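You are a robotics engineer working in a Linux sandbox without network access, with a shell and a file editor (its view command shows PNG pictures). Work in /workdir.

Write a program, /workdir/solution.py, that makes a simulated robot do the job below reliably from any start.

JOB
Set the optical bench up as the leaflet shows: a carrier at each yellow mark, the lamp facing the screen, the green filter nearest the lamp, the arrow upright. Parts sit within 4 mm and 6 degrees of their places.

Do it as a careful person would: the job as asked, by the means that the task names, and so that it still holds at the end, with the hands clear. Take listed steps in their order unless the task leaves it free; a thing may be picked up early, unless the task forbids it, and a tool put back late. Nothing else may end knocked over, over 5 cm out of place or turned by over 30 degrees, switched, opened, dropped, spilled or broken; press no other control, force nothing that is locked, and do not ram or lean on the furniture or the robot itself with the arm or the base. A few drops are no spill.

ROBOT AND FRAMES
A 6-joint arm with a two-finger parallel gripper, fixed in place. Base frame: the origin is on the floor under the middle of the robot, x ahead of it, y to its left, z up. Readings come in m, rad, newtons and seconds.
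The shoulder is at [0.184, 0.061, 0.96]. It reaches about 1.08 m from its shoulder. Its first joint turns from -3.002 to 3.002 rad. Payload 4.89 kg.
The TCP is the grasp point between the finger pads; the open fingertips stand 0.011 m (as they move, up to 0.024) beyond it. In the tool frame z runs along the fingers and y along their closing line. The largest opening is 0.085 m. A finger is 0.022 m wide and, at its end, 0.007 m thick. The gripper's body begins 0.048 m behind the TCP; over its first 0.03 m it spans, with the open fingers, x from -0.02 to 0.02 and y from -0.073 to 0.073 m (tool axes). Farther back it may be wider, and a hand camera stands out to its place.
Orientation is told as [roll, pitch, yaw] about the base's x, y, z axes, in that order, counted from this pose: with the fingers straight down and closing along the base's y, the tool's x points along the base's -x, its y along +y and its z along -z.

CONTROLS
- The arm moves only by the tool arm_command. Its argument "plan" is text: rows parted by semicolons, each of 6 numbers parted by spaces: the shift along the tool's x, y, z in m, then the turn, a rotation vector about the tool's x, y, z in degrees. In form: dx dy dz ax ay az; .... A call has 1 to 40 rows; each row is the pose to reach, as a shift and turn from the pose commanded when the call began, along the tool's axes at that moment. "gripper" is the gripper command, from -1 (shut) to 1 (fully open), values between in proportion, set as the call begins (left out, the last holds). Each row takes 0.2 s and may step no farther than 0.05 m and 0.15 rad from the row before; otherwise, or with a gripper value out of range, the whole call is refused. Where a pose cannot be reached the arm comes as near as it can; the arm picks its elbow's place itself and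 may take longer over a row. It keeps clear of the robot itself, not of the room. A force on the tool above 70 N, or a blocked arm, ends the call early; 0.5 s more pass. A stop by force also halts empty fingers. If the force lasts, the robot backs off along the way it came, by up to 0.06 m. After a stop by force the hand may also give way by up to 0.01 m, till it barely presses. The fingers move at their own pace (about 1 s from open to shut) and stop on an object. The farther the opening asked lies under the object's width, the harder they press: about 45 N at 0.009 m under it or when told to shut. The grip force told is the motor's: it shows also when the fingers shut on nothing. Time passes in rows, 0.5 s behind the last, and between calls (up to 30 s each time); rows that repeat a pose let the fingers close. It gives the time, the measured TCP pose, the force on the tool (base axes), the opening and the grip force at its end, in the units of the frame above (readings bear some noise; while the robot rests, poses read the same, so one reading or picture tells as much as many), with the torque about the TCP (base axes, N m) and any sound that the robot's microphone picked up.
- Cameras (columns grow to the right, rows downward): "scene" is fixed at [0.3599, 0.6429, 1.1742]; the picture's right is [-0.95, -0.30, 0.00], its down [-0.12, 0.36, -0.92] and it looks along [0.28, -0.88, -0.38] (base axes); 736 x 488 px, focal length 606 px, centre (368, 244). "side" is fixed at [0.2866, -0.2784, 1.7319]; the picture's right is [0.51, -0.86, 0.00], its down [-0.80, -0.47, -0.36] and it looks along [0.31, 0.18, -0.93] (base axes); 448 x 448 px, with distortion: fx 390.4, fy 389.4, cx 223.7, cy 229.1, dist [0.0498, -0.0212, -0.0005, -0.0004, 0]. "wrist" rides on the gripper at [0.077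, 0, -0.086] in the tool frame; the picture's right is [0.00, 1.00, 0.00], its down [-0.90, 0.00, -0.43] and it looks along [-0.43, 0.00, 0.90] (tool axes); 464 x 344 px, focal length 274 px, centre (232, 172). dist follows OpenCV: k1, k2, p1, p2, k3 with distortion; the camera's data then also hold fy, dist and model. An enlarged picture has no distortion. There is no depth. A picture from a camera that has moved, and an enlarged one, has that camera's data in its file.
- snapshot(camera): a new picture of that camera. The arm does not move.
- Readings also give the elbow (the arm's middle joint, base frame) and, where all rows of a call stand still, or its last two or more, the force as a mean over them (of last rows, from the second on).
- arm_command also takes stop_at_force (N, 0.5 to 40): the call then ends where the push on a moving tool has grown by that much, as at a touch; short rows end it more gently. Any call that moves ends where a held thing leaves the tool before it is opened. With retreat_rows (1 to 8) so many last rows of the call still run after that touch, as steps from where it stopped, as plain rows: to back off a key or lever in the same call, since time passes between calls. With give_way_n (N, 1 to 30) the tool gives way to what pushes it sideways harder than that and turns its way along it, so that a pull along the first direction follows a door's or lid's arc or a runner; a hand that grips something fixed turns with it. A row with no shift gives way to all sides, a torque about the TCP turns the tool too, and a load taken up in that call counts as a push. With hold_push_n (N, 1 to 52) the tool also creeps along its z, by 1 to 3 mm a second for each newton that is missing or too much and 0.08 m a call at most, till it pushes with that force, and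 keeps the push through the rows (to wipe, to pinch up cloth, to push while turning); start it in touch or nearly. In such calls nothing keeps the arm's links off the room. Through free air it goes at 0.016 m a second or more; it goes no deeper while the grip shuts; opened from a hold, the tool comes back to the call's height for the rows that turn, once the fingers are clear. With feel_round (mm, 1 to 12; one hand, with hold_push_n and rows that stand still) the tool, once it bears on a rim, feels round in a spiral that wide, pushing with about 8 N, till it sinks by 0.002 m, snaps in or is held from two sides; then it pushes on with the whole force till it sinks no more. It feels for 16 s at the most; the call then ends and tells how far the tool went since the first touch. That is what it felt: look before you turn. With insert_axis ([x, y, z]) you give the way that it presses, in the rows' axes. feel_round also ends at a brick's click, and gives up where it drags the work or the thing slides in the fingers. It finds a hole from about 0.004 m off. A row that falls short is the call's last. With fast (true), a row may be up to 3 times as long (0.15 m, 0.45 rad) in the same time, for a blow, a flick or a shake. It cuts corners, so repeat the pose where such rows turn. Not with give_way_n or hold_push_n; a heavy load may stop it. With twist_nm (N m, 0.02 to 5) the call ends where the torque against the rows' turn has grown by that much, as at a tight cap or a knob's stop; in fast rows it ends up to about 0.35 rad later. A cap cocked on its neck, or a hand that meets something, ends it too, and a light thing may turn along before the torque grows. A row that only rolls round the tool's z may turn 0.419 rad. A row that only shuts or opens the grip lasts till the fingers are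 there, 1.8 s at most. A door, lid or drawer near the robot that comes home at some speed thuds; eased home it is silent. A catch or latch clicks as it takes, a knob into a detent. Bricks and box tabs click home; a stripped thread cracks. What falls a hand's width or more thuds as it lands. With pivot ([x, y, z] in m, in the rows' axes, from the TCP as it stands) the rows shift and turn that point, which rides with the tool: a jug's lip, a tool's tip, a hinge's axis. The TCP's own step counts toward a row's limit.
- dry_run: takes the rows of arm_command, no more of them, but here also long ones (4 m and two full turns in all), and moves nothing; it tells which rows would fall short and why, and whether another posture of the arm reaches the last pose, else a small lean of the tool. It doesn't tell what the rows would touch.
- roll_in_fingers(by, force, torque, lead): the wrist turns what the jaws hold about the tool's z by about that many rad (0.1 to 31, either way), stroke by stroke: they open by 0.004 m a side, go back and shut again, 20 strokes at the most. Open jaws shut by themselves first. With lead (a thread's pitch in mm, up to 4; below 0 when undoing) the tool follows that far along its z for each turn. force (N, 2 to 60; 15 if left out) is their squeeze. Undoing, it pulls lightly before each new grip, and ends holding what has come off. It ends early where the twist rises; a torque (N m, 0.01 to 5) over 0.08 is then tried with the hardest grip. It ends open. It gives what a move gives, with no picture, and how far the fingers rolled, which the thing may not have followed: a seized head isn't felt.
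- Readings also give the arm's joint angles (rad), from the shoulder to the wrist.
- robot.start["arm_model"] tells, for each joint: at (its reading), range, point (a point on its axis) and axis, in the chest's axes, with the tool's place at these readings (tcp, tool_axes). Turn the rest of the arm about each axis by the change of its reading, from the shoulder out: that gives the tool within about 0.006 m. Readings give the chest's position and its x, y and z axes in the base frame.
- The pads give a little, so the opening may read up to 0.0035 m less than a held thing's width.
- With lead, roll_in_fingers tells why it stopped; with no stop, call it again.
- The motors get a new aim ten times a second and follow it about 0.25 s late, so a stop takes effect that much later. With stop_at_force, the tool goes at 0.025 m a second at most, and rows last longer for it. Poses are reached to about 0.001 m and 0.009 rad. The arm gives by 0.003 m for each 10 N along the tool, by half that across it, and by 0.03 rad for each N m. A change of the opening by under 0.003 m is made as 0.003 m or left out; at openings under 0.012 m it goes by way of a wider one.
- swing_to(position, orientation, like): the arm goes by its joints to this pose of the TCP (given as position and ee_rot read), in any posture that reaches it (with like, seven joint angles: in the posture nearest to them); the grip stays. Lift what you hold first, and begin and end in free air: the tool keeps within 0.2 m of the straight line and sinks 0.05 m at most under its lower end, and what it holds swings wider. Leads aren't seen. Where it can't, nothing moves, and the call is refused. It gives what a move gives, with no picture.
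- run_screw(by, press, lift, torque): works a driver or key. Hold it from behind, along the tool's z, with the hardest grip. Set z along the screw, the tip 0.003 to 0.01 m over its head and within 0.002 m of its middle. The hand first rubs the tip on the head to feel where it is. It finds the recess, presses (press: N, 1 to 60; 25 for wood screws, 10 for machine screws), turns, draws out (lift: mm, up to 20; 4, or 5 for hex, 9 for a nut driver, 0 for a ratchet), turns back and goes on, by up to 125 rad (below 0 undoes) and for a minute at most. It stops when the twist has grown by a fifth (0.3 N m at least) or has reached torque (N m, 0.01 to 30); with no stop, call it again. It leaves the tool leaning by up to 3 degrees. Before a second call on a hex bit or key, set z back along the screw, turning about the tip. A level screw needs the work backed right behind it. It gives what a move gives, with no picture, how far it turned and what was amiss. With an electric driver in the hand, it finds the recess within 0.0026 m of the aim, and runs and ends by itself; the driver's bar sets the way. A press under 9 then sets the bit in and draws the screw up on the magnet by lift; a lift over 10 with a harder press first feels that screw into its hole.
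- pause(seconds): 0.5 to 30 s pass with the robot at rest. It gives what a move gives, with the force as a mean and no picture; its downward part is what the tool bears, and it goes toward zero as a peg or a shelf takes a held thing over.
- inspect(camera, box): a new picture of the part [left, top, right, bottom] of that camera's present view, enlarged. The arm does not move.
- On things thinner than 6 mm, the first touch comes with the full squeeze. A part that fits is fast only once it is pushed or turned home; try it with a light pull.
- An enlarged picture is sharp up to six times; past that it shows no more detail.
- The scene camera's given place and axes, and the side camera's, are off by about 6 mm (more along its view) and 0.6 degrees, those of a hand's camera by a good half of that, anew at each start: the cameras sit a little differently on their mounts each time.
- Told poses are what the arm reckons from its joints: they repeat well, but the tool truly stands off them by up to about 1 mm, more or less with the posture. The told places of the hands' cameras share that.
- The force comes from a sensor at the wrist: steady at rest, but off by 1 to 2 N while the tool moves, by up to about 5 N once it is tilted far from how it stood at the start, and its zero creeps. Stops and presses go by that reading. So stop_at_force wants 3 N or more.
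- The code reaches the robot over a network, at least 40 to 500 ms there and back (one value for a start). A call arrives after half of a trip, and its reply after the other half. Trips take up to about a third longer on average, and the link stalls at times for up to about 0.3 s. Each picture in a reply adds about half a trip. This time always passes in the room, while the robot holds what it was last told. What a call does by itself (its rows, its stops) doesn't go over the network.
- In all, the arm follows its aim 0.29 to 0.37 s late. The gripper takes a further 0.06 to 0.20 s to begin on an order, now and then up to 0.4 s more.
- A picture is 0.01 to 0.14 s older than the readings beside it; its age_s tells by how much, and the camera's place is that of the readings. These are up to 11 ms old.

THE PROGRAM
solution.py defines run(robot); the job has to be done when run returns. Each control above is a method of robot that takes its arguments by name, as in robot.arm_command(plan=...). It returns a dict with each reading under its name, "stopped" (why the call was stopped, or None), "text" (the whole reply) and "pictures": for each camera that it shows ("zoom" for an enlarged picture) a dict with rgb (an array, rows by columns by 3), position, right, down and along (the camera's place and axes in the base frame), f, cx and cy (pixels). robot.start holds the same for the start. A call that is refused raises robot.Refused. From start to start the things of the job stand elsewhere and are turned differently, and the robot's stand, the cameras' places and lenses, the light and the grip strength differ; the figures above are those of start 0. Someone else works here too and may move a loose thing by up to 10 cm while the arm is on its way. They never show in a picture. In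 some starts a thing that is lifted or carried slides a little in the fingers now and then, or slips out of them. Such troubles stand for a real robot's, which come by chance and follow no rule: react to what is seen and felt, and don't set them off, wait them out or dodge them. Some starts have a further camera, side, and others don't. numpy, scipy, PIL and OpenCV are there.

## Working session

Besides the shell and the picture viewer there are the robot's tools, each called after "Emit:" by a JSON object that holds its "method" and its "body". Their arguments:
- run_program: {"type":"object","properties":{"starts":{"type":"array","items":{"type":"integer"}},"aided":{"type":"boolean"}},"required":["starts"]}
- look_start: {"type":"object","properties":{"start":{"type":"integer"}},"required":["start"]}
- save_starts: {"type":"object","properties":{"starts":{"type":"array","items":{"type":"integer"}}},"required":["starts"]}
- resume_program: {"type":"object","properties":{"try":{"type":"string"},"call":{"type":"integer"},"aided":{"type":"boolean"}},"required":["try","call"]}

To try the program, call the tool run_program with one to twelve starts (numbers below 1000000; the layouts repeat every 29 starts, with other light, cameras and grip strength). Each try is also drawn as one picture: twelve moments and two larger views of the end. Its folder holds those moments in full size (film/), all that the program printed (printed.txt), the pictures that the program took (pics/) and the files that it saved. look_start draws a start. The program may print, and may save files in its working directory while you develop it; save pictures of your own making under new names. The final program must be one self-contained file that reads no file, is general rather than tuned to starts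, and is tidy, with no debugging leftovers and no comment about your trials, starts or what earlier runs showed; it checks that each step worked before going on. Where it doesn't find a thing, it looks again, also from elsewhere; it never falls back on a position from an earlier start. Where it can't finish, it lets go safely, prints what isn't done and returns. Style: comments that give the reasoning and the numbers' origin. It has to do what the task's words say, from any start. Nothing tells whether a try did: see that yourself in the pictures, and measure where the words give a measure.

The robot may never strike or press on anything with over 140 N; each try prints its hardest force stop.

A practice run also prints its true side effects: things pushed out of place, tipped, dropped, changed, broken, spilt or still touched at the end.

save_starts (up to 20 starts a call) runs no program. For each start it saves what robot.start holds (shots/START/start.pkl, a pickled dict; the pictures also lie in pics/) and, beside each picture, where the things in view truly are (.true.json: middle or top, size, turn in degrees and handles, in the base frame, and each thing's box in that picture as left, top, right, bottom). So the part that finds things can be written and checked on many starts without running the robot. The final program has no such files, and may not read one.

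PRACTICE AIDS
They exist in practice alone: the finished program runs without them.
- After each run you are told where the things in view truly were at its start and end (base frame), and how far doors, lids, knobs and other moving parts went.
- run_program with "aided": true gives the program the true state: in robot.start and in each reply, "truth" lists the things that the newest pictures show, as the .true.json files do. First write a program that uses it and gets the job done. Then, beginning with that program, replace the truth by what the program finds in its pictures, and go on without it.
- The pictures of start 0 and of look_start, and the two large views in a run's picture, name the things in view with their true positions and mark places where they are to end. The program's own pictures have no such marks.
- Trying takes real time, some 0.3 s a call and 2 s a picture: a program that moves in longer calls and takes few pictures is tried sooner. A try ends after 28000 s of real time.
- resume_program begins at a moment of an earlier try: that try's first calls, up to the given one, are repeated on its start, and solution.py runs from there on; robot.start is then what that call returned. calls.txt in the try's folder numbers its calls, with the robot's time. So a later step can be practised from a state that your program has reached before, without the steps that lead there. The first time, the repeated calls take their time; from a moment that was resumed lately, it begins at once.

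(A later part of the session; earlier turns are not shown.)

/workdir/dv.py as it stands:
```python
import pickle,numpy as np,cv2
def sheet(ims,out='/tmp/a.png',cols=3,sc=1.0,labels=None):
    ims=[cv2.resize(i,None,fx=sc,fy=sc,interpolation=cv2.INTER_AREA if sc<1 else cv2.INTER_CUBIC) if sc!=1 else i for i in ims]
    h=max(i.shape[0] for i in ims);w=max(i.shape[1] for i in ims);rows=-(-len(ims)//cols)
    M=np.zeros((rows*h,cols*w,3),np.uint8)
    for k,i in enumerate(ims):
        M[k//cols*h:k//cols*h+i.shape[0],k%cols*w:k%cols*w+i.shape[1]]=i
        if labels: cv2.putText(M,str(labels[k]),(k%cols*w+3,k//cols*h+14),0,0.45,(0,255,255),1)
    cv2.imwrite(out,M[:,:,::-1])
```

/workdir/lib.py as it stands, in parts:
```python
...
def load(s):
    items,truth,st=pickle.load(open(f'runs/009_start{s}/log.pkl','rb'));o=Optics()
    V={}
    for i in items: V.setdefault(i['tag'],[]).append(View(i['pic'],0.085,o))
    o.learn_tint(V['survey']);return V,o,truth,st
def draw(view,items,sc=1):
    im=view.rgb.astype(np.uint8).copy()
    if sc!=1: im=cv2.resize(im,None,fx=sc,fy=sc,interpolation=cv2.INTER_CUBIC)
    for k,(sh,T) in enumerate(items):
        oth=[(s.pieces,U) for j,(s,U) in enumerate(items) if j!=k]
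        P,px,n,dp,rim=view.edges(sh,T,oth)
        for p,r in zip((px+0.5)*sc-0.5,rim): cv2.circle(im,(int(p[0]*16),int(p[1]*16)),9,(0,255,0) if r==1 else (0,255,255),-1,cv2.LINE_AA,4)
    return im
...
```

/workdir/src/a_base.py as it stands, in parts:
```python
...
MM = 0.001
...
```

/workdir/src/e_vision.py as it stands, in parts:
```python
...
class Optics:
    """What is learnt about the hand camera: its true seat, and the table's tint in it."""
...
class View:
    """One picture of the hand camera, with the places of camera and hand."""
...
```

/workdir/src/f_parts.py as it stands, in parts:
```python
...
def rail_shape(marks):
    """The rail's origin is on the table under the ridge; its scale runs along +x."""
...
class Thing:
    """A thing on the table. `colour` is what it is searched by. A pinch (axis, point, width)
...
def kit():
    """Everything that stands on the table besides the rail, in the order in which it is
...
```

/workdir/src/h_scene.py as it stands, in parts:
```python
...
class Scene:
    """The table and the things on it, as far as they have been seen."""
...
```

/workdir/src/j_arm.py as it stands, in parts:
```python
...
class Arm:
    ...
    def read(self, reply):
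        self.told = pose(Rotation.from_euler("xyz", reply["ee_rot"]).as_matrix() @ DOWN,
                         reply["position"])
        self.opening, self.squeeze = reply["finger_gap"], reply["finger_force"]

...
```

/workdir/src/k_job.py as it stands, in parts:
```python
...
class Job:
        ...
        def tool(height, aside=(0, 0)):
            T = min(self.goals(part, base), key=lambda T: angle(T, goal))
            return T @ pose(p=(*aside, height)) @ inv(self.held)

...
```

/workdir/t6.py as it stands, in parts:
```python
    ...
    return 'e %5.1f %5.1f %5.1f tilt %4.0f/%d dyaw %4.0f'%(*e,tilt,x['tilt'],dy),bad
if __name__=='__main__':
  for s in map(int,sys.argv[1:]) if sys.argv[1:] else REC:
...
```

Emit:
{"method": "run_program", "body": {"starts": [0]}}

```text
start 0: the program ran to its end; ended at 924 s after 459 calls; force stops 0; side effects: ob filter is still touched; picture: runs/010_start0/film.png
truly, at the start (base frame, m): bench rail middle [0.686, -0.149, 0.757], turned -90.0 degrees; rail carrier middle [0.525, -0.127, 0.762], turned 75.0 degrees; rail carrier middle [0.56, -0.24, 0.762], turned 59.0 degrees; rail carrier middle [0.515, -0.306, 0.762], turned -92.0 degrees; rail carrier middle [0.572, -0.379, 0.762], turned -99.0 degrees; rail carrier middle [0.587, -0.51, 0.762], turned -163.0 degrees; single frame middle [0.805, 0.152, 0.784], turned -90.0 degrees; bench lamp middle [0.879, -0.007, 0.756], turned 12.0 degrees; mounted lens middle [0.805, -0.03, 0.791], turned -90.0 degrees; wide frame middle [0.524, 0.104, 0.784], turned -89.0 degrees; double frame middle [0.646, 0.174, 0.754], turned 21.0 degrees; arrow target middle [0.845, -0.188, 0.771], turned -95.0 degrees; picture screen middle [0.836, -0.283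, 0.773], turned -95.0 degrees; aperture plate middle [0.828, -0.377, 0.771], turned -95.0 degrees; colour filter middle [0.822, -0.457, 0.771], turned -95.0 degrees; post holder middle [0.525, 0.048, 0.752], turned -89.0 degrees
truly, at the end (base frame, m): bench rail middle [0.686, -0.149, 0.757], turned -90.0 degrees; rail carrier middle [0.69, 0.051, 0.784], turned 90.0 degrees; rail carrier middle [0.691, -0.03, 0.784], turned 90.0 degrees; rail carrier middle [0.69, -0.109, 0.784], turned -90.0 degrees; rail carrier middle [0.69, -0.18, 0.784], turned -90.0 degrees; rail carrier middle [0.69, -0.33, 0.784], turned 90.0 degrees; single frame middle [0.69, -0.109, 0.823], turned 180.0 degrees; bench lamp middle [0.691, 0.048, 0.828], turned 0.0 degrees; mounted lens middle [0.69, -0.18, 0.83], turned 0.0 degrees; wide frame middle [0.69, -0.33, 0.823], turned 0.0 degrees; double frame middle [0.692, -0.03, 0.823], turned 179.0 degrees; arrow target middle [0.845, -0.188, 0.771], turned -95.0 degrees; picture screen middle [0.836, -0.283, 0.773], turned -95.0 degrees; aperture plate middle [0.828, -0.377, 0.771], turned -95.0 degrees; colour filter middle [0.696, -0.021, 0.888], turned -1.0 degrees; post holder middle [0.805, 0.06, 0.752], turned -90.0 degrees
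, 0.8] []
   short 5.92
 875.5| 112    fit filter v156 q 0.68 d [-1.   0.1 -0.3] [-0.1 -0.6  0.1]
 875.5| 112    fit double frame v156 q 0.80 d [-0.   0.1  0.1] [ 0.1  0.8 -0. ]
 875.5| 112    held [ 3.1 -0.3  1.6] [-0.1 -0.6 -0.2]
 879.5| 112    settle [-0.3  0.4 -0.8] [-0.1 -0.3  0. ]
 884.3| 112    STOP stopped in row 20: the force on the tool changed by as much as was asked; the commanded pose now lies on the row's line, as far along as the tool got [-0.3, -0.1, 0.7] []
   short 6.34
 888.2| 112    fit filter v157 q 0.67 d [-0.1  0.2  0.1] [-0.   0.1  0. ]
 888.2| 112    fit double frame v157 q 0.79 d [0.4 0.1 0. ] [0.  0.3 0.7]
 888.2| 112    held [ 3.1 -0.1  1.5] [-0.1 -0.6 -0.2]
 892.0| 112    settle [-0.1  0.6 -0.2] [-0.2  0.1  0.4]
 896.8| 112    STOP stopped in row 20: the force on the tool changed by as much as was asked; the commanded pose now lies on the row's line, as far along as the tool got [-0.2, -0.1, 0.8] []
   short 6.2
 900.6| 112    fit filter v158 q 0.67 d [ 0.3  0.3 -0. ] [ 0.2 -0.3 -0.2]
 900.6| 112    fit double frame v158 q 0.75 d [ 0.8  0.3 -0. ] [-0.3  0.2  0. ]
 900.6| 112    held [3.  0.  1.5] [-0.3 -0.9  0.1]
 904.5| 112    settle [ 0.6 -0.8 -0.2] [-0.  -0.1  0.1]
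 909.1| 112    STOP stopped in row 20: the force on the tool changed by as much as was asked; the commanded pose now lies on the row's line, as far along as the tool got [-0.3, -0.2, 0.6] []
   short 6.19
 913.0| 112    fit filter v159 q 0.62 d [-0.6 -0.1 -0.3] [-0.3  0.7  1.2]
 913.0| 112    fit double frame v159 q 0.77 d [-0.2  0.2  0. ] [-0.5  0.4  0.1]
 913.0| 112    held [3.2 0.1 1.8] [ 0.1 -0.2 -1.1]
 916.7| 112    settle [ 0.4 -0.2 -0.1] [ 0.1 -0.5 -0. ]
 921.4| 112    STOP stopped in row 20: the force on the tool changed by as much as was asked; the commanded pose now lies on the row's line, as far along as the tool got [0.2, -0.5, 1.8] []
   short 6.15
filter: the filter does not go in
Traceback (most recent call last):
  File "solution.py", line 1782, in run
    try: j.run()
         ~~~~~^^
  File "solution.py", line 1709, in run
    if not self.fit(self.scene[name], self.scene[base]):
           ~~~~~~~~^^^^^^^^^^^^^^^^^^^^^^^^^^^^^^^^^^^^
  File "solution.py", line 1727, in g
    r = f(self, *a, **k)
  File "solution.py", line 1696, in fit
    self.insert(base, goal)
    ~~~~~~~~~~~^^^^^^^^^^^^
  File "solution.py", line 1671, in insert
    raise Trouble(f"the {part.name} does not go in")
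<run_path>.Trouble: the filter does not go in

 924.1| 113 END
```

```bash
cd /workdir; sed 's/the force on the tool changed by as much as was asked; the commanded pose now lies on the row.s line, as far along as the tool got/F/' runs/010_start0/printed.txt | cut -c1-150 | head -330
```

```text
  48.9|   6    fit rail v14 q 0.47 d [ 1.7  0.7 -7.3] [ 0.1  0.  -0.1]
  48.9|  10   find leaflet v14 0.49 ([1.0252, -0.1094, 0.8676], 0)
  76.3|  21   find rack v14 0.51 ([0.8341, -0.3219, 0.7487], 0)
  76.3|  23   find long holder v14 0.43 ([0.8053, 0.061, 0.7521], 0)
  76.3|  25   find short holder v14 0.41 ([0.5259, 0.0487, 0.7521], 0)
  76.3|  26   find arrow v14 0.51 ([0.8456, -0.1878, 0.7715], 2)
  76.3|  30   find screen v14 0.37 ([0.837, -0.2819, 0.7737], 1)
  76.3|  33   find filter v14 0.45 ([0.8234, -0.4566, 0.7714], 2)
  76.3|  36   find aperture v14 0.27 ([0.8283, -0.377, 0.7713], 1)
  76.3|  38   find single frame v14 0.59 ([0.8054, 0.1525, 0.7843], 1)
  76.3|  40   find lens v14 0.56 ([0.8058, -0.0289, 0.7918], 1)
  76.3|  45   find double frame v14 0.45 ([0.646, 0.1739, 0.7546], 90)
  76.3|  49   find lamp v14 0.49 ([0.8791, -0.0072, 0.7597], 87)
  76.3|  51   find wide frame v14 0.59 ([0.5245, 0.1047, 0.7842], 1)
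  76.3|  54   find carrier 1 v14 0.43 ([0.5152, -0.3053, 0.7625], 1)
  76.3|  58   find carrier 2 v14 0.43 ([0.5882, -0.5095, 0.7617], 1)
  76.3|  62   find carrier 3 v14 0.42 ([0.5725, -0.3785, 0.7619], 1)
  76.3|  65   find carrier 4 v14 0.40 ([0.5258, -0.1265, 0.7623], 1)
  76.3|  68   find carrier 5 v14 0.39 ([0.5607, -0.2402, 0.7614], 1)
  76.3|  68 mount [-2.2  0.7 -3.3 -0.3  5.4  4.3] marks [-200.25 -120.25  -40.     30.    180.  ] h 0.7403
  76.3|  68 == carrier 1
 117.8|  69   find carrier 1 v23 0.68 ([0.526, -0.1264, 0.7621], 0)
 117.8|  69    fit carrier 1 v23 q 0.80 d [-0.  0. -0.] [0.  0.1 0.1]
 117.8|  70   plan 0.5 rank 0.4 w 22 lean 0 0 room 0.008 0.008 direct
 123.7|  70    fit carrier 1 v24 q 0.89 d [ 0.2 -0.   0.2] [-0.1 -0.1  0. ]
 127.2|  70    fit carrier 1 v25 q 0.88 d [-0.1 -0.1  0.1] [-0.1  0.   0. ]
 128.7|  70    settle [-0.1  0.1 -0.3] [ 0.1  0.2 -0.1]
 130.4|  70    jaws 13.0 -> 22.0 37N [-0.1, 0.1, 1.4]
 133.4|  70    fit carrier 1 v26 q 0.87 d [-0.1  0.3  0. ] [-0.3  0.3 -0. ]
 133.4|  70    held [ 0.5 -0.2  0.4] [ 0.1 -0.5  0.2]
 138.2|  70    fit carrier 1 v27 q 0.86 d [ 0.1 -0.3 -0.6] [ 0. -0. -0.]
 138.2|  70    held [ 0.2 -0.1  0.9] [ 0.1 -0.5  0.2]
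 140.2|  70    fit carrier 1 v28 q 0.85 d [-0.   0.4  0.2] [ 0.1 -0.1  0. ]
 140.2|  70    held [ 0.5 -0.2  0.8] [ 0.1 -0.4  0.2]
 143.9|  70    settle [ 0.1  0.4 -0.3] [-0.1 -0.3 -0.3]
   short -0.34
 149.6|  70    jaws 38.0 -> 38.3 0N [0.7, 0.0, 0.7]
 163.6|  71   find carrier 1 v31 0.61 ([0.6906, 0.0512, 0.7839], 0)
 163.6|  71    fit carrier 1 v31 q 0.89 d [-0.  0.  0.] [ 0. -0. -0.]
 163.6|  71   mis 0.16 [ 0.2 -0.4 -0.3] [ 0.3 -0.  -0.1]
 163.6|  71 == carrier 2
 175.9|  72   find carrier 2 v34 0.69 ([0.5605, -0.2398, 0.7624], 0)
 175.9|  72    fit carrier 2 v34 q 0.82 d [ 0.  0. -0.] [-0.  -0.  -0.1]
 175.9|  72   plan 0.5 rank 0.4 w 22 lean 0 0 room 0.008 0.008 direct
 181.2|  72    fit carrier 2 v35 q 0.89 d [ 0.2 -0.2 -0. ] [0.  0.2 0.4]
 184.7|  72    fit carrier 2 v36 q 0.88 d [-0.1  0.1 -0.2] [-0.1  0.1  0.1]
 188.5|  72    settle [-0.4  0.1 -0.2] [-0.4  0.1  0.4]
 190.2|  72    jaws 13.0 -> 22.0 38N [0.7, -0.1, 1.2]
 193.1|  72    fit carrier 2 v37 q 0.84 d [ 0.3  0.  -0.2] [-0.2  0.1 -0.4]
 193.1|  72    held [0.9 0.1 0.3] [ 0.2 -0.2  0.1]
 198.0|  72    fit carrier 2 v38 q 0.87 d [-0.6  0.   0.3] [0.  0.2 0.1]
 198.0|  72    held [ 0.9 -0.4 -0. ] [ 0.4 -0.2  0. ]
 200.0|  72    fit carrier 2 v39 q 0.85 d [ 0.3 -0.1 -0.4] [-0.  -0.1 -0. ]
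 200.0|  72    held [ 0.8 -0.1  0.3] [ 0.3 -0.2  0. ]
 203.7|  73    settle [ 0.1  0.9 -0.3] [0.  0.2 0.1]
   short -0.11
 209.3|  73    jaws 38.0 -> 38.3 0N [0.4, -0.5, 0.9]
 222.8|  73   find carrier 2 v42 0.62 ([0.6908, -0.0287, 0.784], 0)
 222.8|  73    fit carrier 2 v42 q 0.88 d [0. 0. 0.] [ 0.  0. -0.]
 222.8|  73   mis 0.07 [-0.2  0.  -0.2] [-0.2  0.   0.2]
 222.8|  73 == carrier 3
 236.8|  74   find carrier 3 v45 0.69 ([0.5155, -0.305, 0.762], 0)
 236.8|  74    fit carrier 3 v45 q 0.81 d [-0. -0. -0.] [-0.   0.   0.1]
 236.8|  75   plan 0.5 rank 0.4 w 22 lean 0 0 room 0.008 0.008 direct
 242.7|  75    fit carrier 3 v46 q 0.89 d [ 0.2 -0.3  0.1] [-0.   0.1  0.2]
 246.0|  75    fit carrier 3 v47 q 0.86 d [ 0.3  0.  -0.1] [-0.1  0.   0. ]
 246.0|  75    settle [ 0.2 -0.1 -0.3] [-0.2 -0.   0.1]
 248.2|  75    jaws 13.0 -> 22.0 38N [0.8, 0.4, 0.9]
 251.1|  75    fit carrier 3 v48 q 0.86 d [0.  0.2 0.2] [-0.3 -0.1 -0.1]
 251.1|  75    held [ 0.3 -0.1  0.2] [ 0.  -0.8 -0. ]
 256.2|  75    fit carrier 3 v49 q 0.87 d [-0.1 -0.2 -0.2] [ 0.1 -0.  -0.1]
 256.2|  75    held [ 0.  -0.1  0.4] [-0.  -0.7  0. ]
 258.1|  75    fit carrier 3 v50 q 0.86 d [-0.1 -0.1  0.2] [ 0.   0.1 -0.1]
 258.1|  75    held [-0.  -0.2  0.2] [ 0.1 -0.7  0.1]
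 261.9|  75    settle [-0.7  0.5  0.2] [ 0.2 -0.1  0.1]
   short 0.45
 267.3|  75    jaws 38.0 -> 38.3 0N [0.7, -0.2, 0.2]
 279.2|  76   find carrier 3 v53 0.57 ([0.6905, -0.109, 0.7843], 0)
 279.2|  76    fit carrier 3 v53 q 0.81 d [ 0. -0.  0.] [ 0.1  0.2 -0.1]
 279.2|  76   mis 0.09 [ 0.3 -0.1  0.2] [-0.1 -0.1 -0.5]
 279.2|  76 == carrier 4
 291.1|  76   find carrier 4 v56 0.71 ([0.5727, -0.3784, 0.7619], 0)
 291.1|  76    fit carrier 4 v56 q 0.84 d [-0.  0.  0.] [ 0.  0. -0.]
 291.1|  77   plan 0.5 rank 0.4 w 22 lean 0 0 room 0.008 0.008 direct
 295.8|  77    fit carrier 4 v57 q 0.88 d [ 0.2 -0.2  0.3] [0.1 0.1 0.3]
 299.1|  77    fit carrier 4 v58 q 0.88 d [ 0.1 -0.  -0. ] [-0.1  0.1  0. ]
 300.6|  77    settle [ 0.3  0.1 -0.2] [ 0.  -0.1  0.1]
 303.0|  77    jaws 13.0 -> 22.0 45N [0.0, -1.1, 1.0]
 305.9|  77    fit carrier 4 v59 q 0.90 d [ 0.5 -0.   0.6] [-0.3  0.1 -0.2]
 305.9|  77    held [ 0.5 -0.2 -0.1] [ 0.  -0.2  0.1]
 310.3|  77    fit carrier 4 v60 q 0.86 d [-0.2 -0.1 -0.1] [ 0.   0.  -0.1]
 310.3|  77    held [ 0.4 -0.3  0. ] [ 0.1 -0.2  0.1]
 312.5|  77    fit carrier 4 v61 q 0.85 d [0.4 0.1 0.3] [-0.1  0.  -0. ]
 312.5|  77    held [ 0.5  0.1 -0.3] [ 0.1 -0.3  0.1]
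 316.2|  77    settle [0.3 0.  0.1] [-0.   0.1 -0.2]
 320.4|  77    STOP stopped in row 15: F [-0.4, 0.5, 0.7] []
   short 0.66
 321.9|  77    jaws 38.0 -> 38.3 0N [-0.3, 0.9, 0.1]
 334.9|  78   find carrier 4 v64 0.61 ([0.6903, -0.1785, 0.7838], 0)
 334.9|  78    fit carrier 4 v64 q 0.81 d [-0.  0. -0.] [0. 0. 0.]
 334.9|  78   mis 0.13 [ 0.4  0.1 -0.4] [ 0.1 -0.2  0.3]
 334.9|  78 == carrier 5
 346.6|  78   find carrier 5 v67 0.70 ([0.5883, -0.5094, 0.7619], 0)
 346.6|  78    fit carrier 5 v67 q 0.84 d [-0. -0. -0.] [ 0.  -0.1  0.1]
 346.6|  79   plan 0.5 rank 0.4 w 22 lean 0 0 room 0.008 0.008 direct
 351.3|  79    fit carrier 5 v68 q 0.87 d [ 0.2 -0.   0.1] [-0.1  0.2 -0.2]
 354.6|  79    fit carrier 5 v69 q 0.88 d [-0.1 -0.2 -0. ] [-0.1  0.  -0.1]
 358.3|  79    settle [ 0.2 -0.  -0.1] [-0.1  0.  -0.1]
 360.0|  79    jaws 13.0 -> 22.0 40N [0.5, -0.6, 1.6]
 363.0|  79    fit carrier 5 v70 q 0.87 d [ 0.1 -0.1  0.3] [-0.   0.   0.2]
 363.0|  79    held [-0.4 -0.1 -0.2] [ 0.1 -0.  -0.1]
 369.1|  79    fit carrier 5 v71 q 0.85 d [ 0.2 -0.3  0.2] [-0.3  0.1  0.1]
 369.1|  79    held [-0.5  0.2 -0.4] [ 0.2 -0.3 -0.2]
 371.1|  79    fit carrier 5 v72 q 0.83 d [-0.2  0.2 -0.1] [-0.1 -0.  -0.1]
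 371.1|  79    held [-0.2 -0.1 -0.3] [ 0.2 -0.4 -0.1]
 374.9|  79    settle [-0.  -0.5  0.4] [ 0.2  0.  -0.2]
   short 0.22
 380.5|  79    jaws 38.0 -> 38.3 0N [0.8, -0.2, 0.4]
 392.2|  80   find carrier 5 v75 0.67 ([0.6897, -0.3289, 0.7839], 0)
 392.2|  80    fit carrier 5 v75 q 0.83 d [-0. -0. -0.] [-0.1  0.1 -0.1]
 392.2|  80   mis 0.09 [ 0.3 -0.3 -0.3] [-0.2 -0.4 -0.3]
 392.2|  80 == lamp
 402.6|  80   find lamp v78 0.71 ([0.8799, -0.0067, 0.756], 74)
 402.6|  80    fit lamp v78 q 0.78 d [ 0. -0. -0.] [-0.1 -0.1 -0.1]
 402.6|  85   plan 0.0 rank 0.0 w 62 lean 2 1 room 0.008 0.008 VIA [627.8 329.9 745.1] [109.5   3.  142.8]
 410.4|  85    fit lamp v79 q 0.83 d [-0.  -0.1  0.2] [ 0.1 -0.   0.1]
 413.8|  85    fit lamp v80 q 0.79 d [-0.2 -0.1  0.1] [-0.1 -0.1  0. ]
 413.8|  85    settle [0.3 0.2 0.1] [ 0.1  0.1 -0.3]
 415.7|  85    jaws 53.0 -> 62.1 35N [0.1, -0.1, 1.2]
 418.7|  85    fit lamp v81 q 0.79 d [ 0.6  0.2 -0.3] [ 0.4 -1.   0.1]
 418.7|  85    held [-0.7 -0.2  0.1] [-0.2 -1.1  0.2]
 425.8|  85    fit lamp v82 q 0.73 d [-0.3  0.1  0. ] [-0.1 -0.1 -0.1]
 425.8|  85    held [-0.3 -0.2  0.1] [-0.1 -1.2  0.2]
 429.5|  85    STOP stopped in row 12: F [0.4, 0.6, 0.8] []
 431.0|  85    jaws 78.0 -> 78.0 0N [0.2, 0.4, 1.4]
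 443.8|  86   find lamp v85 0.68 ([0.6715, 0.3298, 0.7584], 81)
 443.8|  86    fit lamp v85 q 0.77 d [-0.  0.  0.] [-0.   0.1 -0.1]
 443.8|  86   plan 3.5 rank 0.4 w 62 lean 36 45 room 0.008 0.008 direct
 448.9|  86    fit lamp v86 q 0.86 d [ 0.1 -0.6  0.2] [-0.  -0.2  0.1]
 452.2|  86    fit lamp v87 q 0.84 d [ 0.3  0.2 -0.1] [-0.1  0.1  0.1]
 455.9|  86    settle [ 0.  -0.8  0.6] [ 0.1  0.2 -0.2]
 458.1|  86    jaws 53.0 -> 62.1 39N [0.6, -0.5, 0.4]
 461.0|  86    fit lamp v88 q 0.79 d [-0.3 -1.  -0.1] [-0.  -0.3  0.3]
 461.0|  86    held [ 0.4 -0.2 -0.3] [-0.  -0.6 -0. ]
 467.7|  87    fit lamp v89 q 0.74 d [0.1 0.1 0.2] [0.2 0.3 0.2]
 467.7|  87    fit carrier 1 v89 q 0.80 d [0.1 0.1 0. ] [0.  0.  0.1]
 467.7|  87    held [ 0.1 -0.2 -0.3] [-0.3 -0.3 -0.1]
 469.6|  87    fit lamp v90 q 0.71 d [-0.3  0.3 -0.3] [-0.1  1.1 -0.2]
 469.6|  87    fit carrier 1 v90 q 0.81 d [-0.   0.2 -0. ] [-0. -0.  0.]
 469.6|  87    held [0.1 0.2 0. ] [-0.1  0.9  0. ]
 473.4|  87    settle [-0.6  0.3  0.3] [0.2 0.1 0. ]
   short 0.1
 479.8|  87    jaws 78.0 -> 78.0 0N [-1.1, -0.1, 0.7]
 492.4|  88   find lamp v93 0.81 ([0.6915, 0.0495, 0.828], 0)
 492.4|  88    fit lamp v93 q 0.85 d [ 0. -0.  0.] [-0.  -0.1  0. ]
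 492.4|  88   mis 0.35 [-0.9  0.7  0.3] [-0.5  0.1  0.1]
 492.4|  88 == double frame
 504.9|  88   find double frame v96 0.77 ([0.6465, 0.1742, 0.7542], 90)
 504.9|  88    fit double frame v96 q 0.81 d [-0. -0. -0.] [0. 0. 0.]
 504.9|  96   plan 0.9 rank 0.8 w 59 lean 0 0 room 0.008 0.008 VIA [783.7 369.5 754.1] [ 80.9 -46.7 -46.7]
 517.4|  96    fit double frame v97 q 0.77 d [-0.1  0.2  0.1] [ 0.  -0.   0.1]
 520.7|  96    fit double frame v98 q 0.78 d [0.1 0.1 0.1] [-0.1 -0.1  0. ]
 524.5|  96    settle [-0.3  0.2 -0.4] [-0.2  0.1  0.1]
 526.2|  96    jaws 50.1 -> 58.9 35N [1.2, 0.5, 0.3]
 529.1|  96    fit double frame v99 q 0.83 d [ 0.2 -0.4 -0.3] [ 0.   0.2 -0. ]
 529.1|  96    held [-0.1 -0.3  1. ] [ 0.4 -0.  -0. ]
 533.6|  96    fit double frame v100 q 0.83 d [ 0.2 -0.5  0.2] [-0.1 -0.2 -0. ]
 533.6|  96    held [-0.3  0.2  0.9] [ 0.2  0.1 -0. ]
 537.6|  96    STOP stopped in row 14: F [0.3, -0.1, 1.1] []
 539.1|  96    jaws 75.1 -> 76.0 0N [0.6, 0.1, 0.8]
 554.9|  97   find double frame v103 0.72 ([0.7497, 0.3496, 0.7543], 90)
 554.9|  97    fit double frame v103 q 0.79 d [-0.   0.  -0.1] [-0.  0. -0.]
 554.9|  97   plan 5.4 rank 1.2 w 59 lean 30 60 room 0.008 0.008 direct
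 559.5|  97    fit double frame v104 q 0.85 d [0.2 0.2 0.1] [0.2 0.  0.1]
 562.9|  97    fit double frame v105 q 0.84 d [-0.  -0.3 -0.1] [ 0.1 -0.  -0. ]
 566.6|  97    settle [-0.3 -0.5  0.2] [-0.2  0.1  0.3]
 568.4|  97    jaws 50.1 -> 59.2 36N [-0.1, -0.1, 1.5]
 571.3|  97    fit double frame v106 q 0.86 d [ 0.6 -0.4  0.2] [ 0.1 -0.1  0. ]
 571.3|  97    held [ 0.1 -0.1  0. ] [ 0.1 -0.2 -0.3]
 580.3|  98    fit double frame v107 q 0.84 d [-0.4  0.  -0.2] [-0.1 -0.   0. ]
 580.3|  98    fit carrier 2 v107 q 0.82 d [-0.4 -0.   0. ] [ 0.2 -0.1 -0. ]
 580.3|  98    held [-0.1 -0.5  0.2] [ 0.2 -0.3 -0.3]
 582.3|  98    fit double frame v108 q 0.84 d [0.2 0.  0.2] [-0.1 -0.   0. ]
 582.3|  98    fit carrier 2 v108 q 0.79 d [ 0.  -0.3  0.1] [ 0. -0. -0.]
 582.3|  98    held [ 0.1 -0.3  0.1] [ 0.2 -0.4 -0.3]
 583.9|  98    settle [ 0.2  0.1 -0.1] [ 0.  -0.2  0.2]
   short 0.5
 590.2|  98    jaws 75.1 -> 76.0 0N [-0.4, -0.7, 2.5]
 604.8|  99   find double frame v111 0.66 ([0.691, -0.0289, 0.823], 0)
 604.8|  99    fit double frame v111 q 0.83 d [-0. -0. -0.] [ 0. -0. -0.]
 604.8|  99   mis 0.18 [-0.6 -0.1 -0.2] [-0.  -0.  -0.2]
 604.8|  99 == single frame
 614.9|  99   find single frame v114 0.91 ([0.8056, 0.1529, 0.7841], 0)
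 614.9|  99    fit single frame v114 q 0.87 d [ 0.  0. -0.] [-0.  0. -0.]
 614.9| 100   plan 0.0 rank 0.0 w 59 lean 0 0 room 0.008 0.008 direct
 618.7| 100    fit single frame v115 q 0.91 d [-0.  -0.  -0.1] [-0.1  0.  -0.1]
 622.2| 100    fit single frame v116 q 0.92 d [ 0.2 -0.1  0.1] [-0.   0.1 -0. ]
 623.8| 100    settle [ 0.4 -0.1  0.2] [-0.1 -0.1 -0.1]
 626.1| 100    jaws 50.0 -> 58.9 36N [-0.5, 0.6, 0.7]
 629.0| 100    fit single frame v117 q 0.88 d [ 0.3  0.2 -0.2] [ 0.2  0.2 -0.1]
 629.0| 100    held [-0.2 -0.2  0.1] [-0.1  0.3 -0.3]
 635.3| 101    fit single frame v118 q 0.84 d [ 0.1 -0.1  0.1] [-0.3  0.   0.1]
 635.3| 101    fit carrier 3 v118 q 0.78 d [0.1 0.1 0. ] [-0.   0.1  0.2]
 635.3| 101    held [-0.1 -0.1  0. ] [-0.1  0.  -0.3]
 637.2| 101    fit single frame v119 q 0.84 d [-0.1 -0.2 -0.4] [-0.1 -0.   0. ]
 637.2| 101    fit carrier 3 v119 q 0.81 d [-0.   0.2 -0. ] [-0.  -0.   0.2]
 637.2| 101    held [-0.2 -0.2  0.5] [-0.1 -0.  -0.3]
 641.0| 101    settle [ 0.   0.6 -0.3] [-0.2  0.1 -0.1]
   short -0.76
 647.2| 101    jaws 75.0 -> 74.8 0N [0.4, 0.2, 0.8]
 660.8| 101   find single frame v122 0.82 ([0.6906, -0.1083, 0.8231], 0)
 660.8| 101    fit single frame v122 q 0.82 d [-0. -0.  0.] [-0.1  0.   0. ]
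 660.8| 101   mis 0.14 [ 0.   0.4 -0.3] [-0.  -0.1 -0.2]
 660.8| 101 == lens
 671.8| 102   find lens v125 0.75 ([0.8059, -0.0289, 0.7919], 0)
 671.8| 102    fit lens v125 q 0.83 d [0. 0. 0.] [ 0. -0. -0.]
 671.8| 103   plan 1.1 rank 0.0 w 56 lean 22 22 room 0.008 0.008 direct
 679.8| 103    fit lens v126 q 0.84 d [ 0.5 -0.2  0.1] [-0.2  0.1  0.1]
 683.1| 103    fit lens v127 q 0.85 d [ 0.5  0.  -0.1] [-0.1  0.   0. ]
 686.8| 103    settle [ 0.2  0.3 -0.4] [ 0.3 -0.2  0.1]
 689.2| 103    jaws 47.0 -> 55.7 35N [1.3, -0.2, 0.1]
 692.1| 103    fit lens v128 q 0.80 d [ 0.1 -0.8  0.3] [-4.2  0.6 -0.2]
 692.1| 103    held [ 0.2 -0.3  0.2] [-4.1 -0.4  1.8]
 698.2| 104    fit lens v129 q 0.80 d [-0.3  0.1 -0.1] [0.3 0.  0.2]
 698.2| 104    fit carrier 4 v129 q 0.79 d [ 0.3 -0.1  0. ] [-0.1 -0.  -0. ]
 698.2| 104    held [ 0.3 -0.6  0.3] [-4.2 -0.1  1.6]
 700.3| 104    fit lens v130 q 0.78 d [ 0.4  0.  -0. ] [ 0.1  0.1 -0. ]
 700.3| 104    fit carrier 4 v130 q 0.82 d [ 0.2  0.2 -0. ] [-0.1  0.   0.1]
 700.3| 104    held [ 0.3 -0.2  0.3] [-4.1 -0.1  1.6]
 704.0| 104    settle [ 0.3 -0.4 -0.6] [-0.  -0.2 -0.3]
 709.1| 104    STOP stopped in row 19: F [0.3, 0.0, 0.5] []
   short 0.92
 710.7| 104    jaws 72.0 -> 72.5 0N [0.3, 0.1, 0.0]
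 724.0| 105   find lens v133 0.69 ([0.6909, -0.1789, 0.8307], 0)
 724.0| 105    fit lens v133 q 0.75 d [ 0.  -0.1  0.1] [-0.1  0.  -0. ]
 724.0| 105   mis 0.18 [-0.3  0.6  0.4] [ 0.   0.3 -0.4]
 724.0| 105 == wide frame
 739.8| 106   find wide frame v136 0.90 ([0.5246, 0.1049, 0.7841], 0)
 739.8| 106    fit wide frame v136 q 0.83 d [-0.   0.1 -0. ] [-0.  0.  0.]
 739.8| 107   plan 0.7 rank 0.4 w 12 lean 0 0 room 0.008 0.008 direct
 747.1| 107    fit wide frame v137 q 0.84 d [0.2 0.2 0.2] [-0.2  0.  -0.1]
 750.6| 107    fit wide frame v138 q 0.84 d [-0.  -0.1  0. ] [ 0.1  0.1 -0. ]
 750.6| 107    settle [ 0.1 -0.3  0. ] [-0.2 -0.2 -0. ]
 753.4| 107    jaws 3.1 -> 11.9 32N [0.4, -0.1, 0.3]
 756.3| 108    fit wide frame v139 q 0.84 d [-0.4 -0.   0.1] [ 0.  -0.2 -0.1]
 756.3| 108    held [-0.1 -0.2 -0.2] [-0.   0.2  0.2]
 764.0| 108    fit wide frame v140 q 0.77 d [-0.7  0.2  0.9] [ 0.1 -0.   0.2]
 764.0| 108    fit carrier 5 v140 q 0.88 d [ 0.2 -0.1 -0. ] [0.  0.  0.1]
 764.0| 108    held [ 0.6  0.1 -1.2] [-0.2  0.2  0. ]
 766.0| 108    fit wide frame v141 q 0.79 d [-0.7 -0.2  0. ] [-0.1  0.3 -0.1]
 766.0| 108    fit carrier 5 v141 q 0.85 d [-0.1 -0.3 -0. ] [-0.  -0.   0.1]
 766.0| 108    held [ 1.2 -0.1 -1.2] [-0.   0.5  0.1]
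 769.9| 108    settle [0.4 0.5 0.1] [-0.2 -0.1 -0.3]
 774.6| 108    STOP stopped in row 18: F [0.9, -0.3, 0.8] []
   short 1.26
 776.1| 108    jaws 28.1 -> 28.4 0N [0.5, 0.0, 0.4]
 789.2| 109   find wide frame v144 0.68 ([0.6909, -0.3295, 0.8231], 0)
 789.2| 109    fit wide frame v144 q 0.77 d [0.1 0.  0. ] [ 0.1 -0.1 -0. ]
 789.2| 109   mis 0.31 [ 1.3 -0.3  0.2] [-0.2 -0.  -0.1]
 789.2| 109 == filter
 797.8| 109   find filter v147 0.68 ([0.823, -0.4561, 0.7713], 2)
 797.8| 109    fit filter v147 q 0.81 d [-0.   0.  -0.1] [ 0.   0.1 -0. ]
 797.8| 111   plan 1.0 rank 1.0 w 3 lean 2 0 room 0.008 0.008 direct
 804.3| 111    fit filter v148 q 0.85 d [ 0.4 -0.2  0. ] [ 0.  -0.3  0.2]
 808.5| 111    fit filter v149 q 0.84 d [-0.1 -0.1  0. ] [ 0.   0.1 -0. ]
 812.2| 111    settle [ 0.1  0.3 -0.2] [-0.2  0.2 -0.1]
 813.5| 111    jaws -6.0 -> 2.9 40N [-0.4, -0.5, -0.2]
 816.5| 111    fit filter v150 q 0.81 d [ 0.1 -0.   0.1] [-0.2 -0.2 -0. ]
 816.5| 111    held [-0.1 -0.3  0.1] [-0.2 -0.4  0.1]
 823.7| 111    fit filter v151 q 0.70 d [-0.4  0.2 -0.2] [ 0.  -0.1  0. ]
 823.7| 111    fit double frame v151 q 0.79 d [0.1 0.  0.1] [-0.   0.1 -0.1]
 823.7| 111    held [ 0.4 -0.2  0.3] [-0.2 -0.5  0.1]
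 825.6| 111    fit filter v152 q 0.66 d [-0.4  0.1 -0.3] [-0.   0.1  0.2]
 825.6| 111    fit double frame v152 q 0.79 d [-0.1 -0.1  0.1] [-0.1  0.1  0. ]
 825.6| 111    held [ 0.7 -0.1  0.6] [-0.2 -0.4 -0.1]
 829.4| 111    settle [ 0.  -0.7 -0.8] [-0.1  0.1  0.1]
 834.1| 111    STOP stopped in row 19: F [0.1, 0.5, 1.3] []
   short 6.72
 837.9| 112    fit filter v153 q 0.64 d [-1.  -0.  -0.3] [-0.1  1.1 -0. ]
 837.9| 112    fit double frame v153 q 0.80 d [-0.  -0.   0.1] [-0.1 -0.1 -0.2]
 837.9| 112    held [ 1.  -0.1  0.9] [-0.1  0.7 -0.1]
 841.7| 112    settle [-0.1  0.5 -0.1] [ 0.3 -0.5  0.3]
 846.5| 112    STOP stopped in row 20: F [0.2, -0.6, 0.5] []
   short 6.39
 850.3| 112    fit filter v154 q 0.65 d [-0.2  0.1 -0.1] [ 0.1 -0.4 -0.1]
 850.3| 112    fit double frame v154 q 0.81 d [ 1.  -0.   0.1] [-0.   0.4 -0.2]
 850.3| 112    held [ 1.4 -0.1  1.1] [-0.2  0.3  0. ]
 854.2| 112    settle [ 0.4 -0.  -0.1] [-0.  -0.1 -0.1]
 858.9| 112    STOP stopped in row 20: F [-0.9, -1.0, 1.0] []
   short 6.58
 862.8| 112    fit filter v155 q 0.66 d [-0.1 -0.4 -0.3] [-0.1 -0.4  0.1]
 862.8| 112    fit double frame v155 q 0.76 d [ 0.3 -0.2  0. ] [ 0.1  0.2 -0.1]
 862.8| 112    held [ 1.7 -0.4  1.3] [-0.2 -0.  -0.1]
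 866.7| 112    settle [-0.5 -0.1 -0.5] [-0.2 -0.1 -0.4]
 871.5| 112    STOP stopped in row 20: F [-1.1, 0.0, 0.8] []
   short 5.92
 875.5| 112    fit filter v156 q 0.68 d [-1.   0.1 -0.3] [-0.1 -0.6  0.1]
 875.5| 112    fit double frame v156 q 0.80 d [-0.   0.1  0.1] [ 0.1  0.8 -0. ]
 875.5| 112    held [ 3.1 -0.3  1.6] [-0.1 -0.6 -0.2]
 879.5| 112    settle [-0.3  0.4 -0.8] [-0.1 -0.3  0. ]
 884.3| 112    STOP stopped in row 20: F [-0.3, -0.1, 0.7] []
   short 6.34
 888.2| 112    fit filter v157 q 0.67 d [-0.1  0.2  0.1] [-0.   0.1  0. ]
 888.2| 112    fit double frame v157 q 0.79 d [0.4 0.1 0. ] [0.  0.3 0.7]
 888.2| 112    held [ 3.1 -0.1  1.5] [-0.1 -0.6 -0.2]
 892.0| 112    settle [-0.1  0.6 -0.2] [-0.2  0.1  0.4]
 896.8| 112    STOP stopped in row 20: F [-0.2, -0.1, 0.8] []
   short 6.2
 900.6| 112    fit filter v158 q 0.67 d [ 0.3  0.3 -0. ] [ 0.2 -0.3 -0.2]
 900.6| 112    fit double frame v158 q 0.75 d [ 0.8  0.3 -0. ] [-0.3  0.2  0. ]
 900.6| 112    held [3.  0.  1.5] [-0.3 -0.9  0.1]
 904.5| 112    settle [ 0.6 -0.8 -0.2] [-0.  -0.1  0.1]
 909.1| 112    STOP stopped in row 20: F [-0.3, -0.2, 0.6] []
   short 6.19
 913.0| 112    fit filter v159 q 0.62 d [-0.6 -0.1 -0.3] [-0.3  0.7  1.2]
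 913.0| 112    fit double frame v159 q 0.77 d [-0.2  0.2  0. ] [-0.5  0.4  0.1]
 913.0| 112    held [3.2 0.1 1.8] [ 0.1 -0.2 -1.1]
 916.7| 112    settle [ 0.4 -0.2 -0.1] [ 0.1 -0.5 -0. ]
 921.4| 112    STOP stopped in row 20: F [0.2, -0.5, 1.8] []
   short 6.15
filter: the filter does not go in
Traceback (most recent call last):
  File "solution.py", line 1782, in run
    try: j.run()
         ~~~~~^^
  File "solution.py", line 1709, in run
    if not self.fit(self.scene[name], self.scene[base]):
           ~~~~~~~~^^^^^^^^^^^^^^^^^^^^^^^^^^^^^^^^^^^^
  File "solution.py", line 1727, in g
    r = f(self, *a, **k)
```

View /workdir/runs/010_start0/film.png

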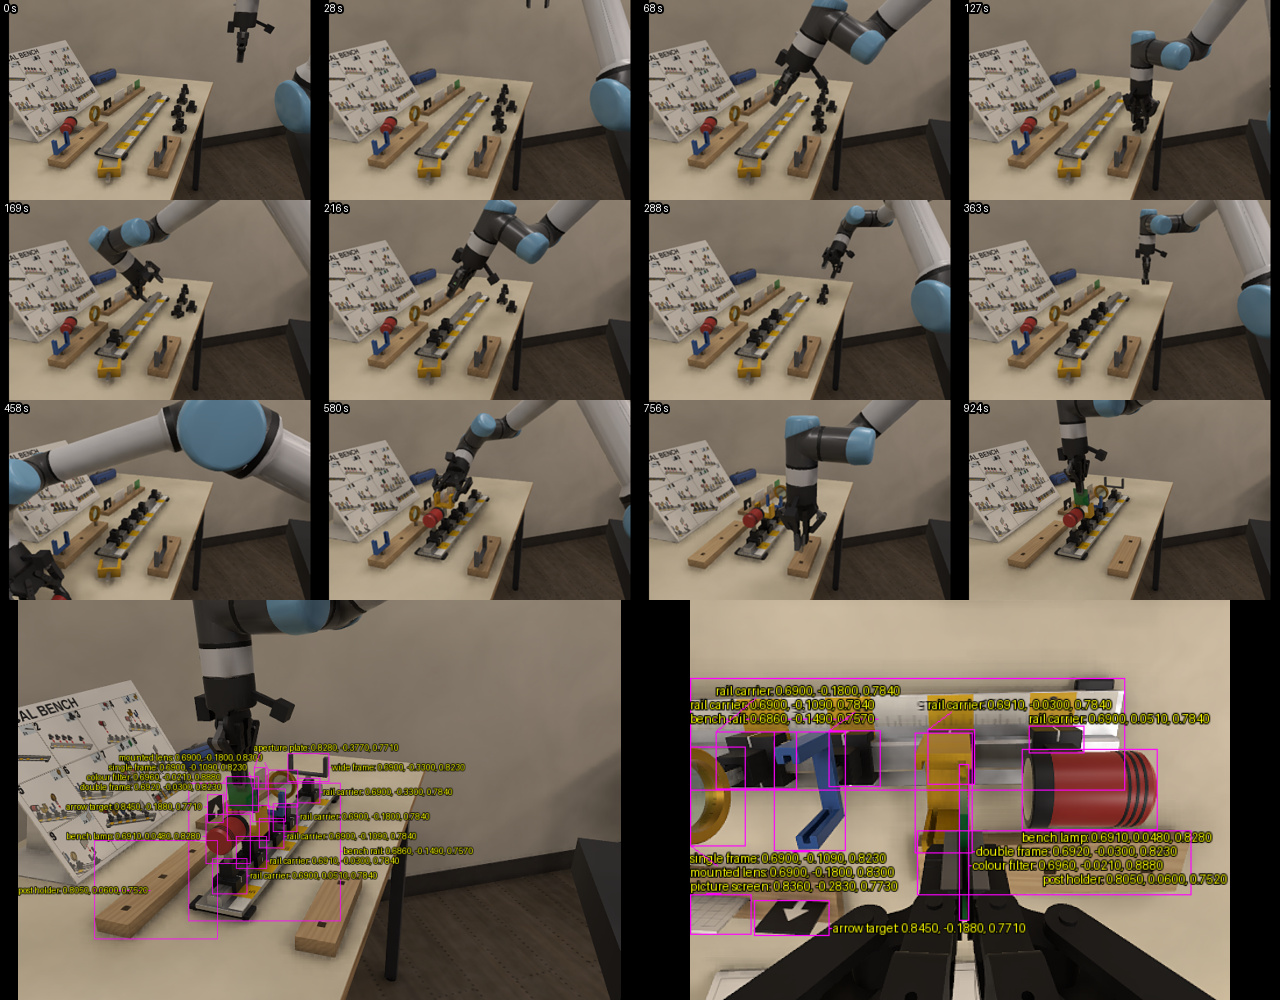

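```bash
cd /workdir && cat > rl.py <<'EOF'
from lib import *
class Run:
    def __init__(s,d):
        d=glob.glob(f'runs/{d}*')[0] if not d.startswith('runs') else d
        s.log=pickle.load(open(d+'/log.pkl','rb'));s.kit=kit()
    def view(s,n):
        e=s.log[n];o=Optics();o.mount=e['mount'] if n>21 else s.log[22]['mount'];o.tint=s.log[-1]['tint']
        p=dict(e['pic']);p['rgb']=cv2.imdecode(p['rgb'],1);return View(p,e['opening'],o)
    def scene(s,n):
        e=s.log[n];S=Scene();S.height,S.marks,S.top,S.bare=e['height'],e['marks'],e['top'],s.log[-1].get('bare')
        S.things['rail']=Thing('rail',rail_shape(S.marks/MM),'white',two_faced=False)
        for k,T in e['poses'].items(): S[k].pose=T
        return S
    def show(s,n,fits=True):
        v=s.view(n);it=[(s.kit[k].shape,T) for k,T,q in s.log[n]['fits'] if k in s.kit] if fits else []
        im=draw(v,it);cv2.putText(im,str(n),(5,20),0,0.6,(255,0,255),2);return im
def mont(ims,cols=2,w=690,f='/tmp/a.png'):
    ims=[cv2.resize(i,(w,int(w*344/464)),interpolation=cv2.INTER_AREA) for i in ims]
    while len(ims)%cols: ims.append(ims[0]*0)
    cv2.imwrite(f,np.vstack([np.hstack(ims[i:i+cols]) for i in range(0,len(ims),cols)])[...,::-1])
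if __name__=='__main__':
    R=Run(sys.argv[1]);ns=[a for a in sys.argv[2:]]
    cols=2 if len(ns)<=4 else 3
    mont([R.show(int(n.strip('r')),not n.endswith('r')) for n in ns],cols,690 if cols==2 else 464)
EOF
python3 rl.py 010_start0 149 150 152 153; python3 - <<'EOF'
exec(open('/workdir/rl.py').read().split("if __name__")[0])
R=Run('010_start0')
for n in range(148,160):
    v=R.view(n);print(n,v.tool[:3,3],[(k,T[:3,3]) for k,T,q in R.log[n]['fits']])
EOF
tail -12 runs/010_start0/calls.txt | cut -c1-200
```

```text
148 [ 0.8255 -0.456   0.8516] [('filter', array([ 0.8227, -0.4561,  0.7433]))]
149 [ 0.8247 -0.4563  0.8022] [('filter', array([ 0.8226, -0.4562,  0.7433]))]
150 [ 0.8254 -0.4561  0.8518] [('filter', array([ 0.8237, -0.4559,  0.7931]))]
151 [ 0.6927 -0.0188  0.9339] [('filter', array([ 0.6927, -0.0193,  0.875 ])), ('double frame', array([ 0.6911, -0.0289,  0.7841]))]
152 [ 0.6918 -0.0193  0.9239] [('filter', array([ 0.6909, -0.0195,  0.8648])), ('double frame', array([ 0.6909, -0.029 ,  0.7842]))]
153 [ 0.692  -0.0192  0.9241] [('filter', array([ 0.6894, -0.0193,  0.8647])), ('double frame', array([ 0.6908, -0.0291,  0.7844]))]
154 [ 0.6932 -0.019   0.9251] [('filter', array([ 0.6919, -0.0194,  0.8658])), ('double frame', array([ 0.6915, -0.0292,  0.7845]))]
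155 [ 0.6948 -0.0196  0.9248] [('filter', array([ 0.6931, -0.0202,  0.8651])), ('double frame', array([ 0.6918, -0.0293,  0.7845]))]
156 [ 0.6954 -0.0196  0.9253] [('filter', array([ 0.6922, -0.0199,  0.8656])), ('double frame', array([ 0.6912, -0.0293,  0.7846]))]
157 [ 0.6981 -0.0199  0.9258] [('filter', array([ 0.693 , -0.0203,  0.8662])), ('double frame', array([ 0.6914, -0.0292,  0.7847]))]
158 [ 0.6993 -0.0192  0.9252] [('filter', array([ 0.6951, -0.019 ,  0.8653])), ('double frame', array([ 0.6921, -0.0291,  0.7847]))]
159 [ 0.6999 -0.0185  0.9257] [('filter', array([ 0.6941, -0.019 ,  0.866 ])), ('double frame', array([ 0.6917, -0.0292,  0.7847]))]
448 902.3 s arm_command
449 903.4 s arm_command
450 904.5 s arm_command
451 909.1 s arm_command
452 911.9 s arm_command
453 913.0 s arm_command
454 913.2 s inspect
455 914.5 s arm_command
456 915.6 s arm_command
457 916.7 s arm_command
458 921.4 s arm_command
459 924.1 s arm_command
```

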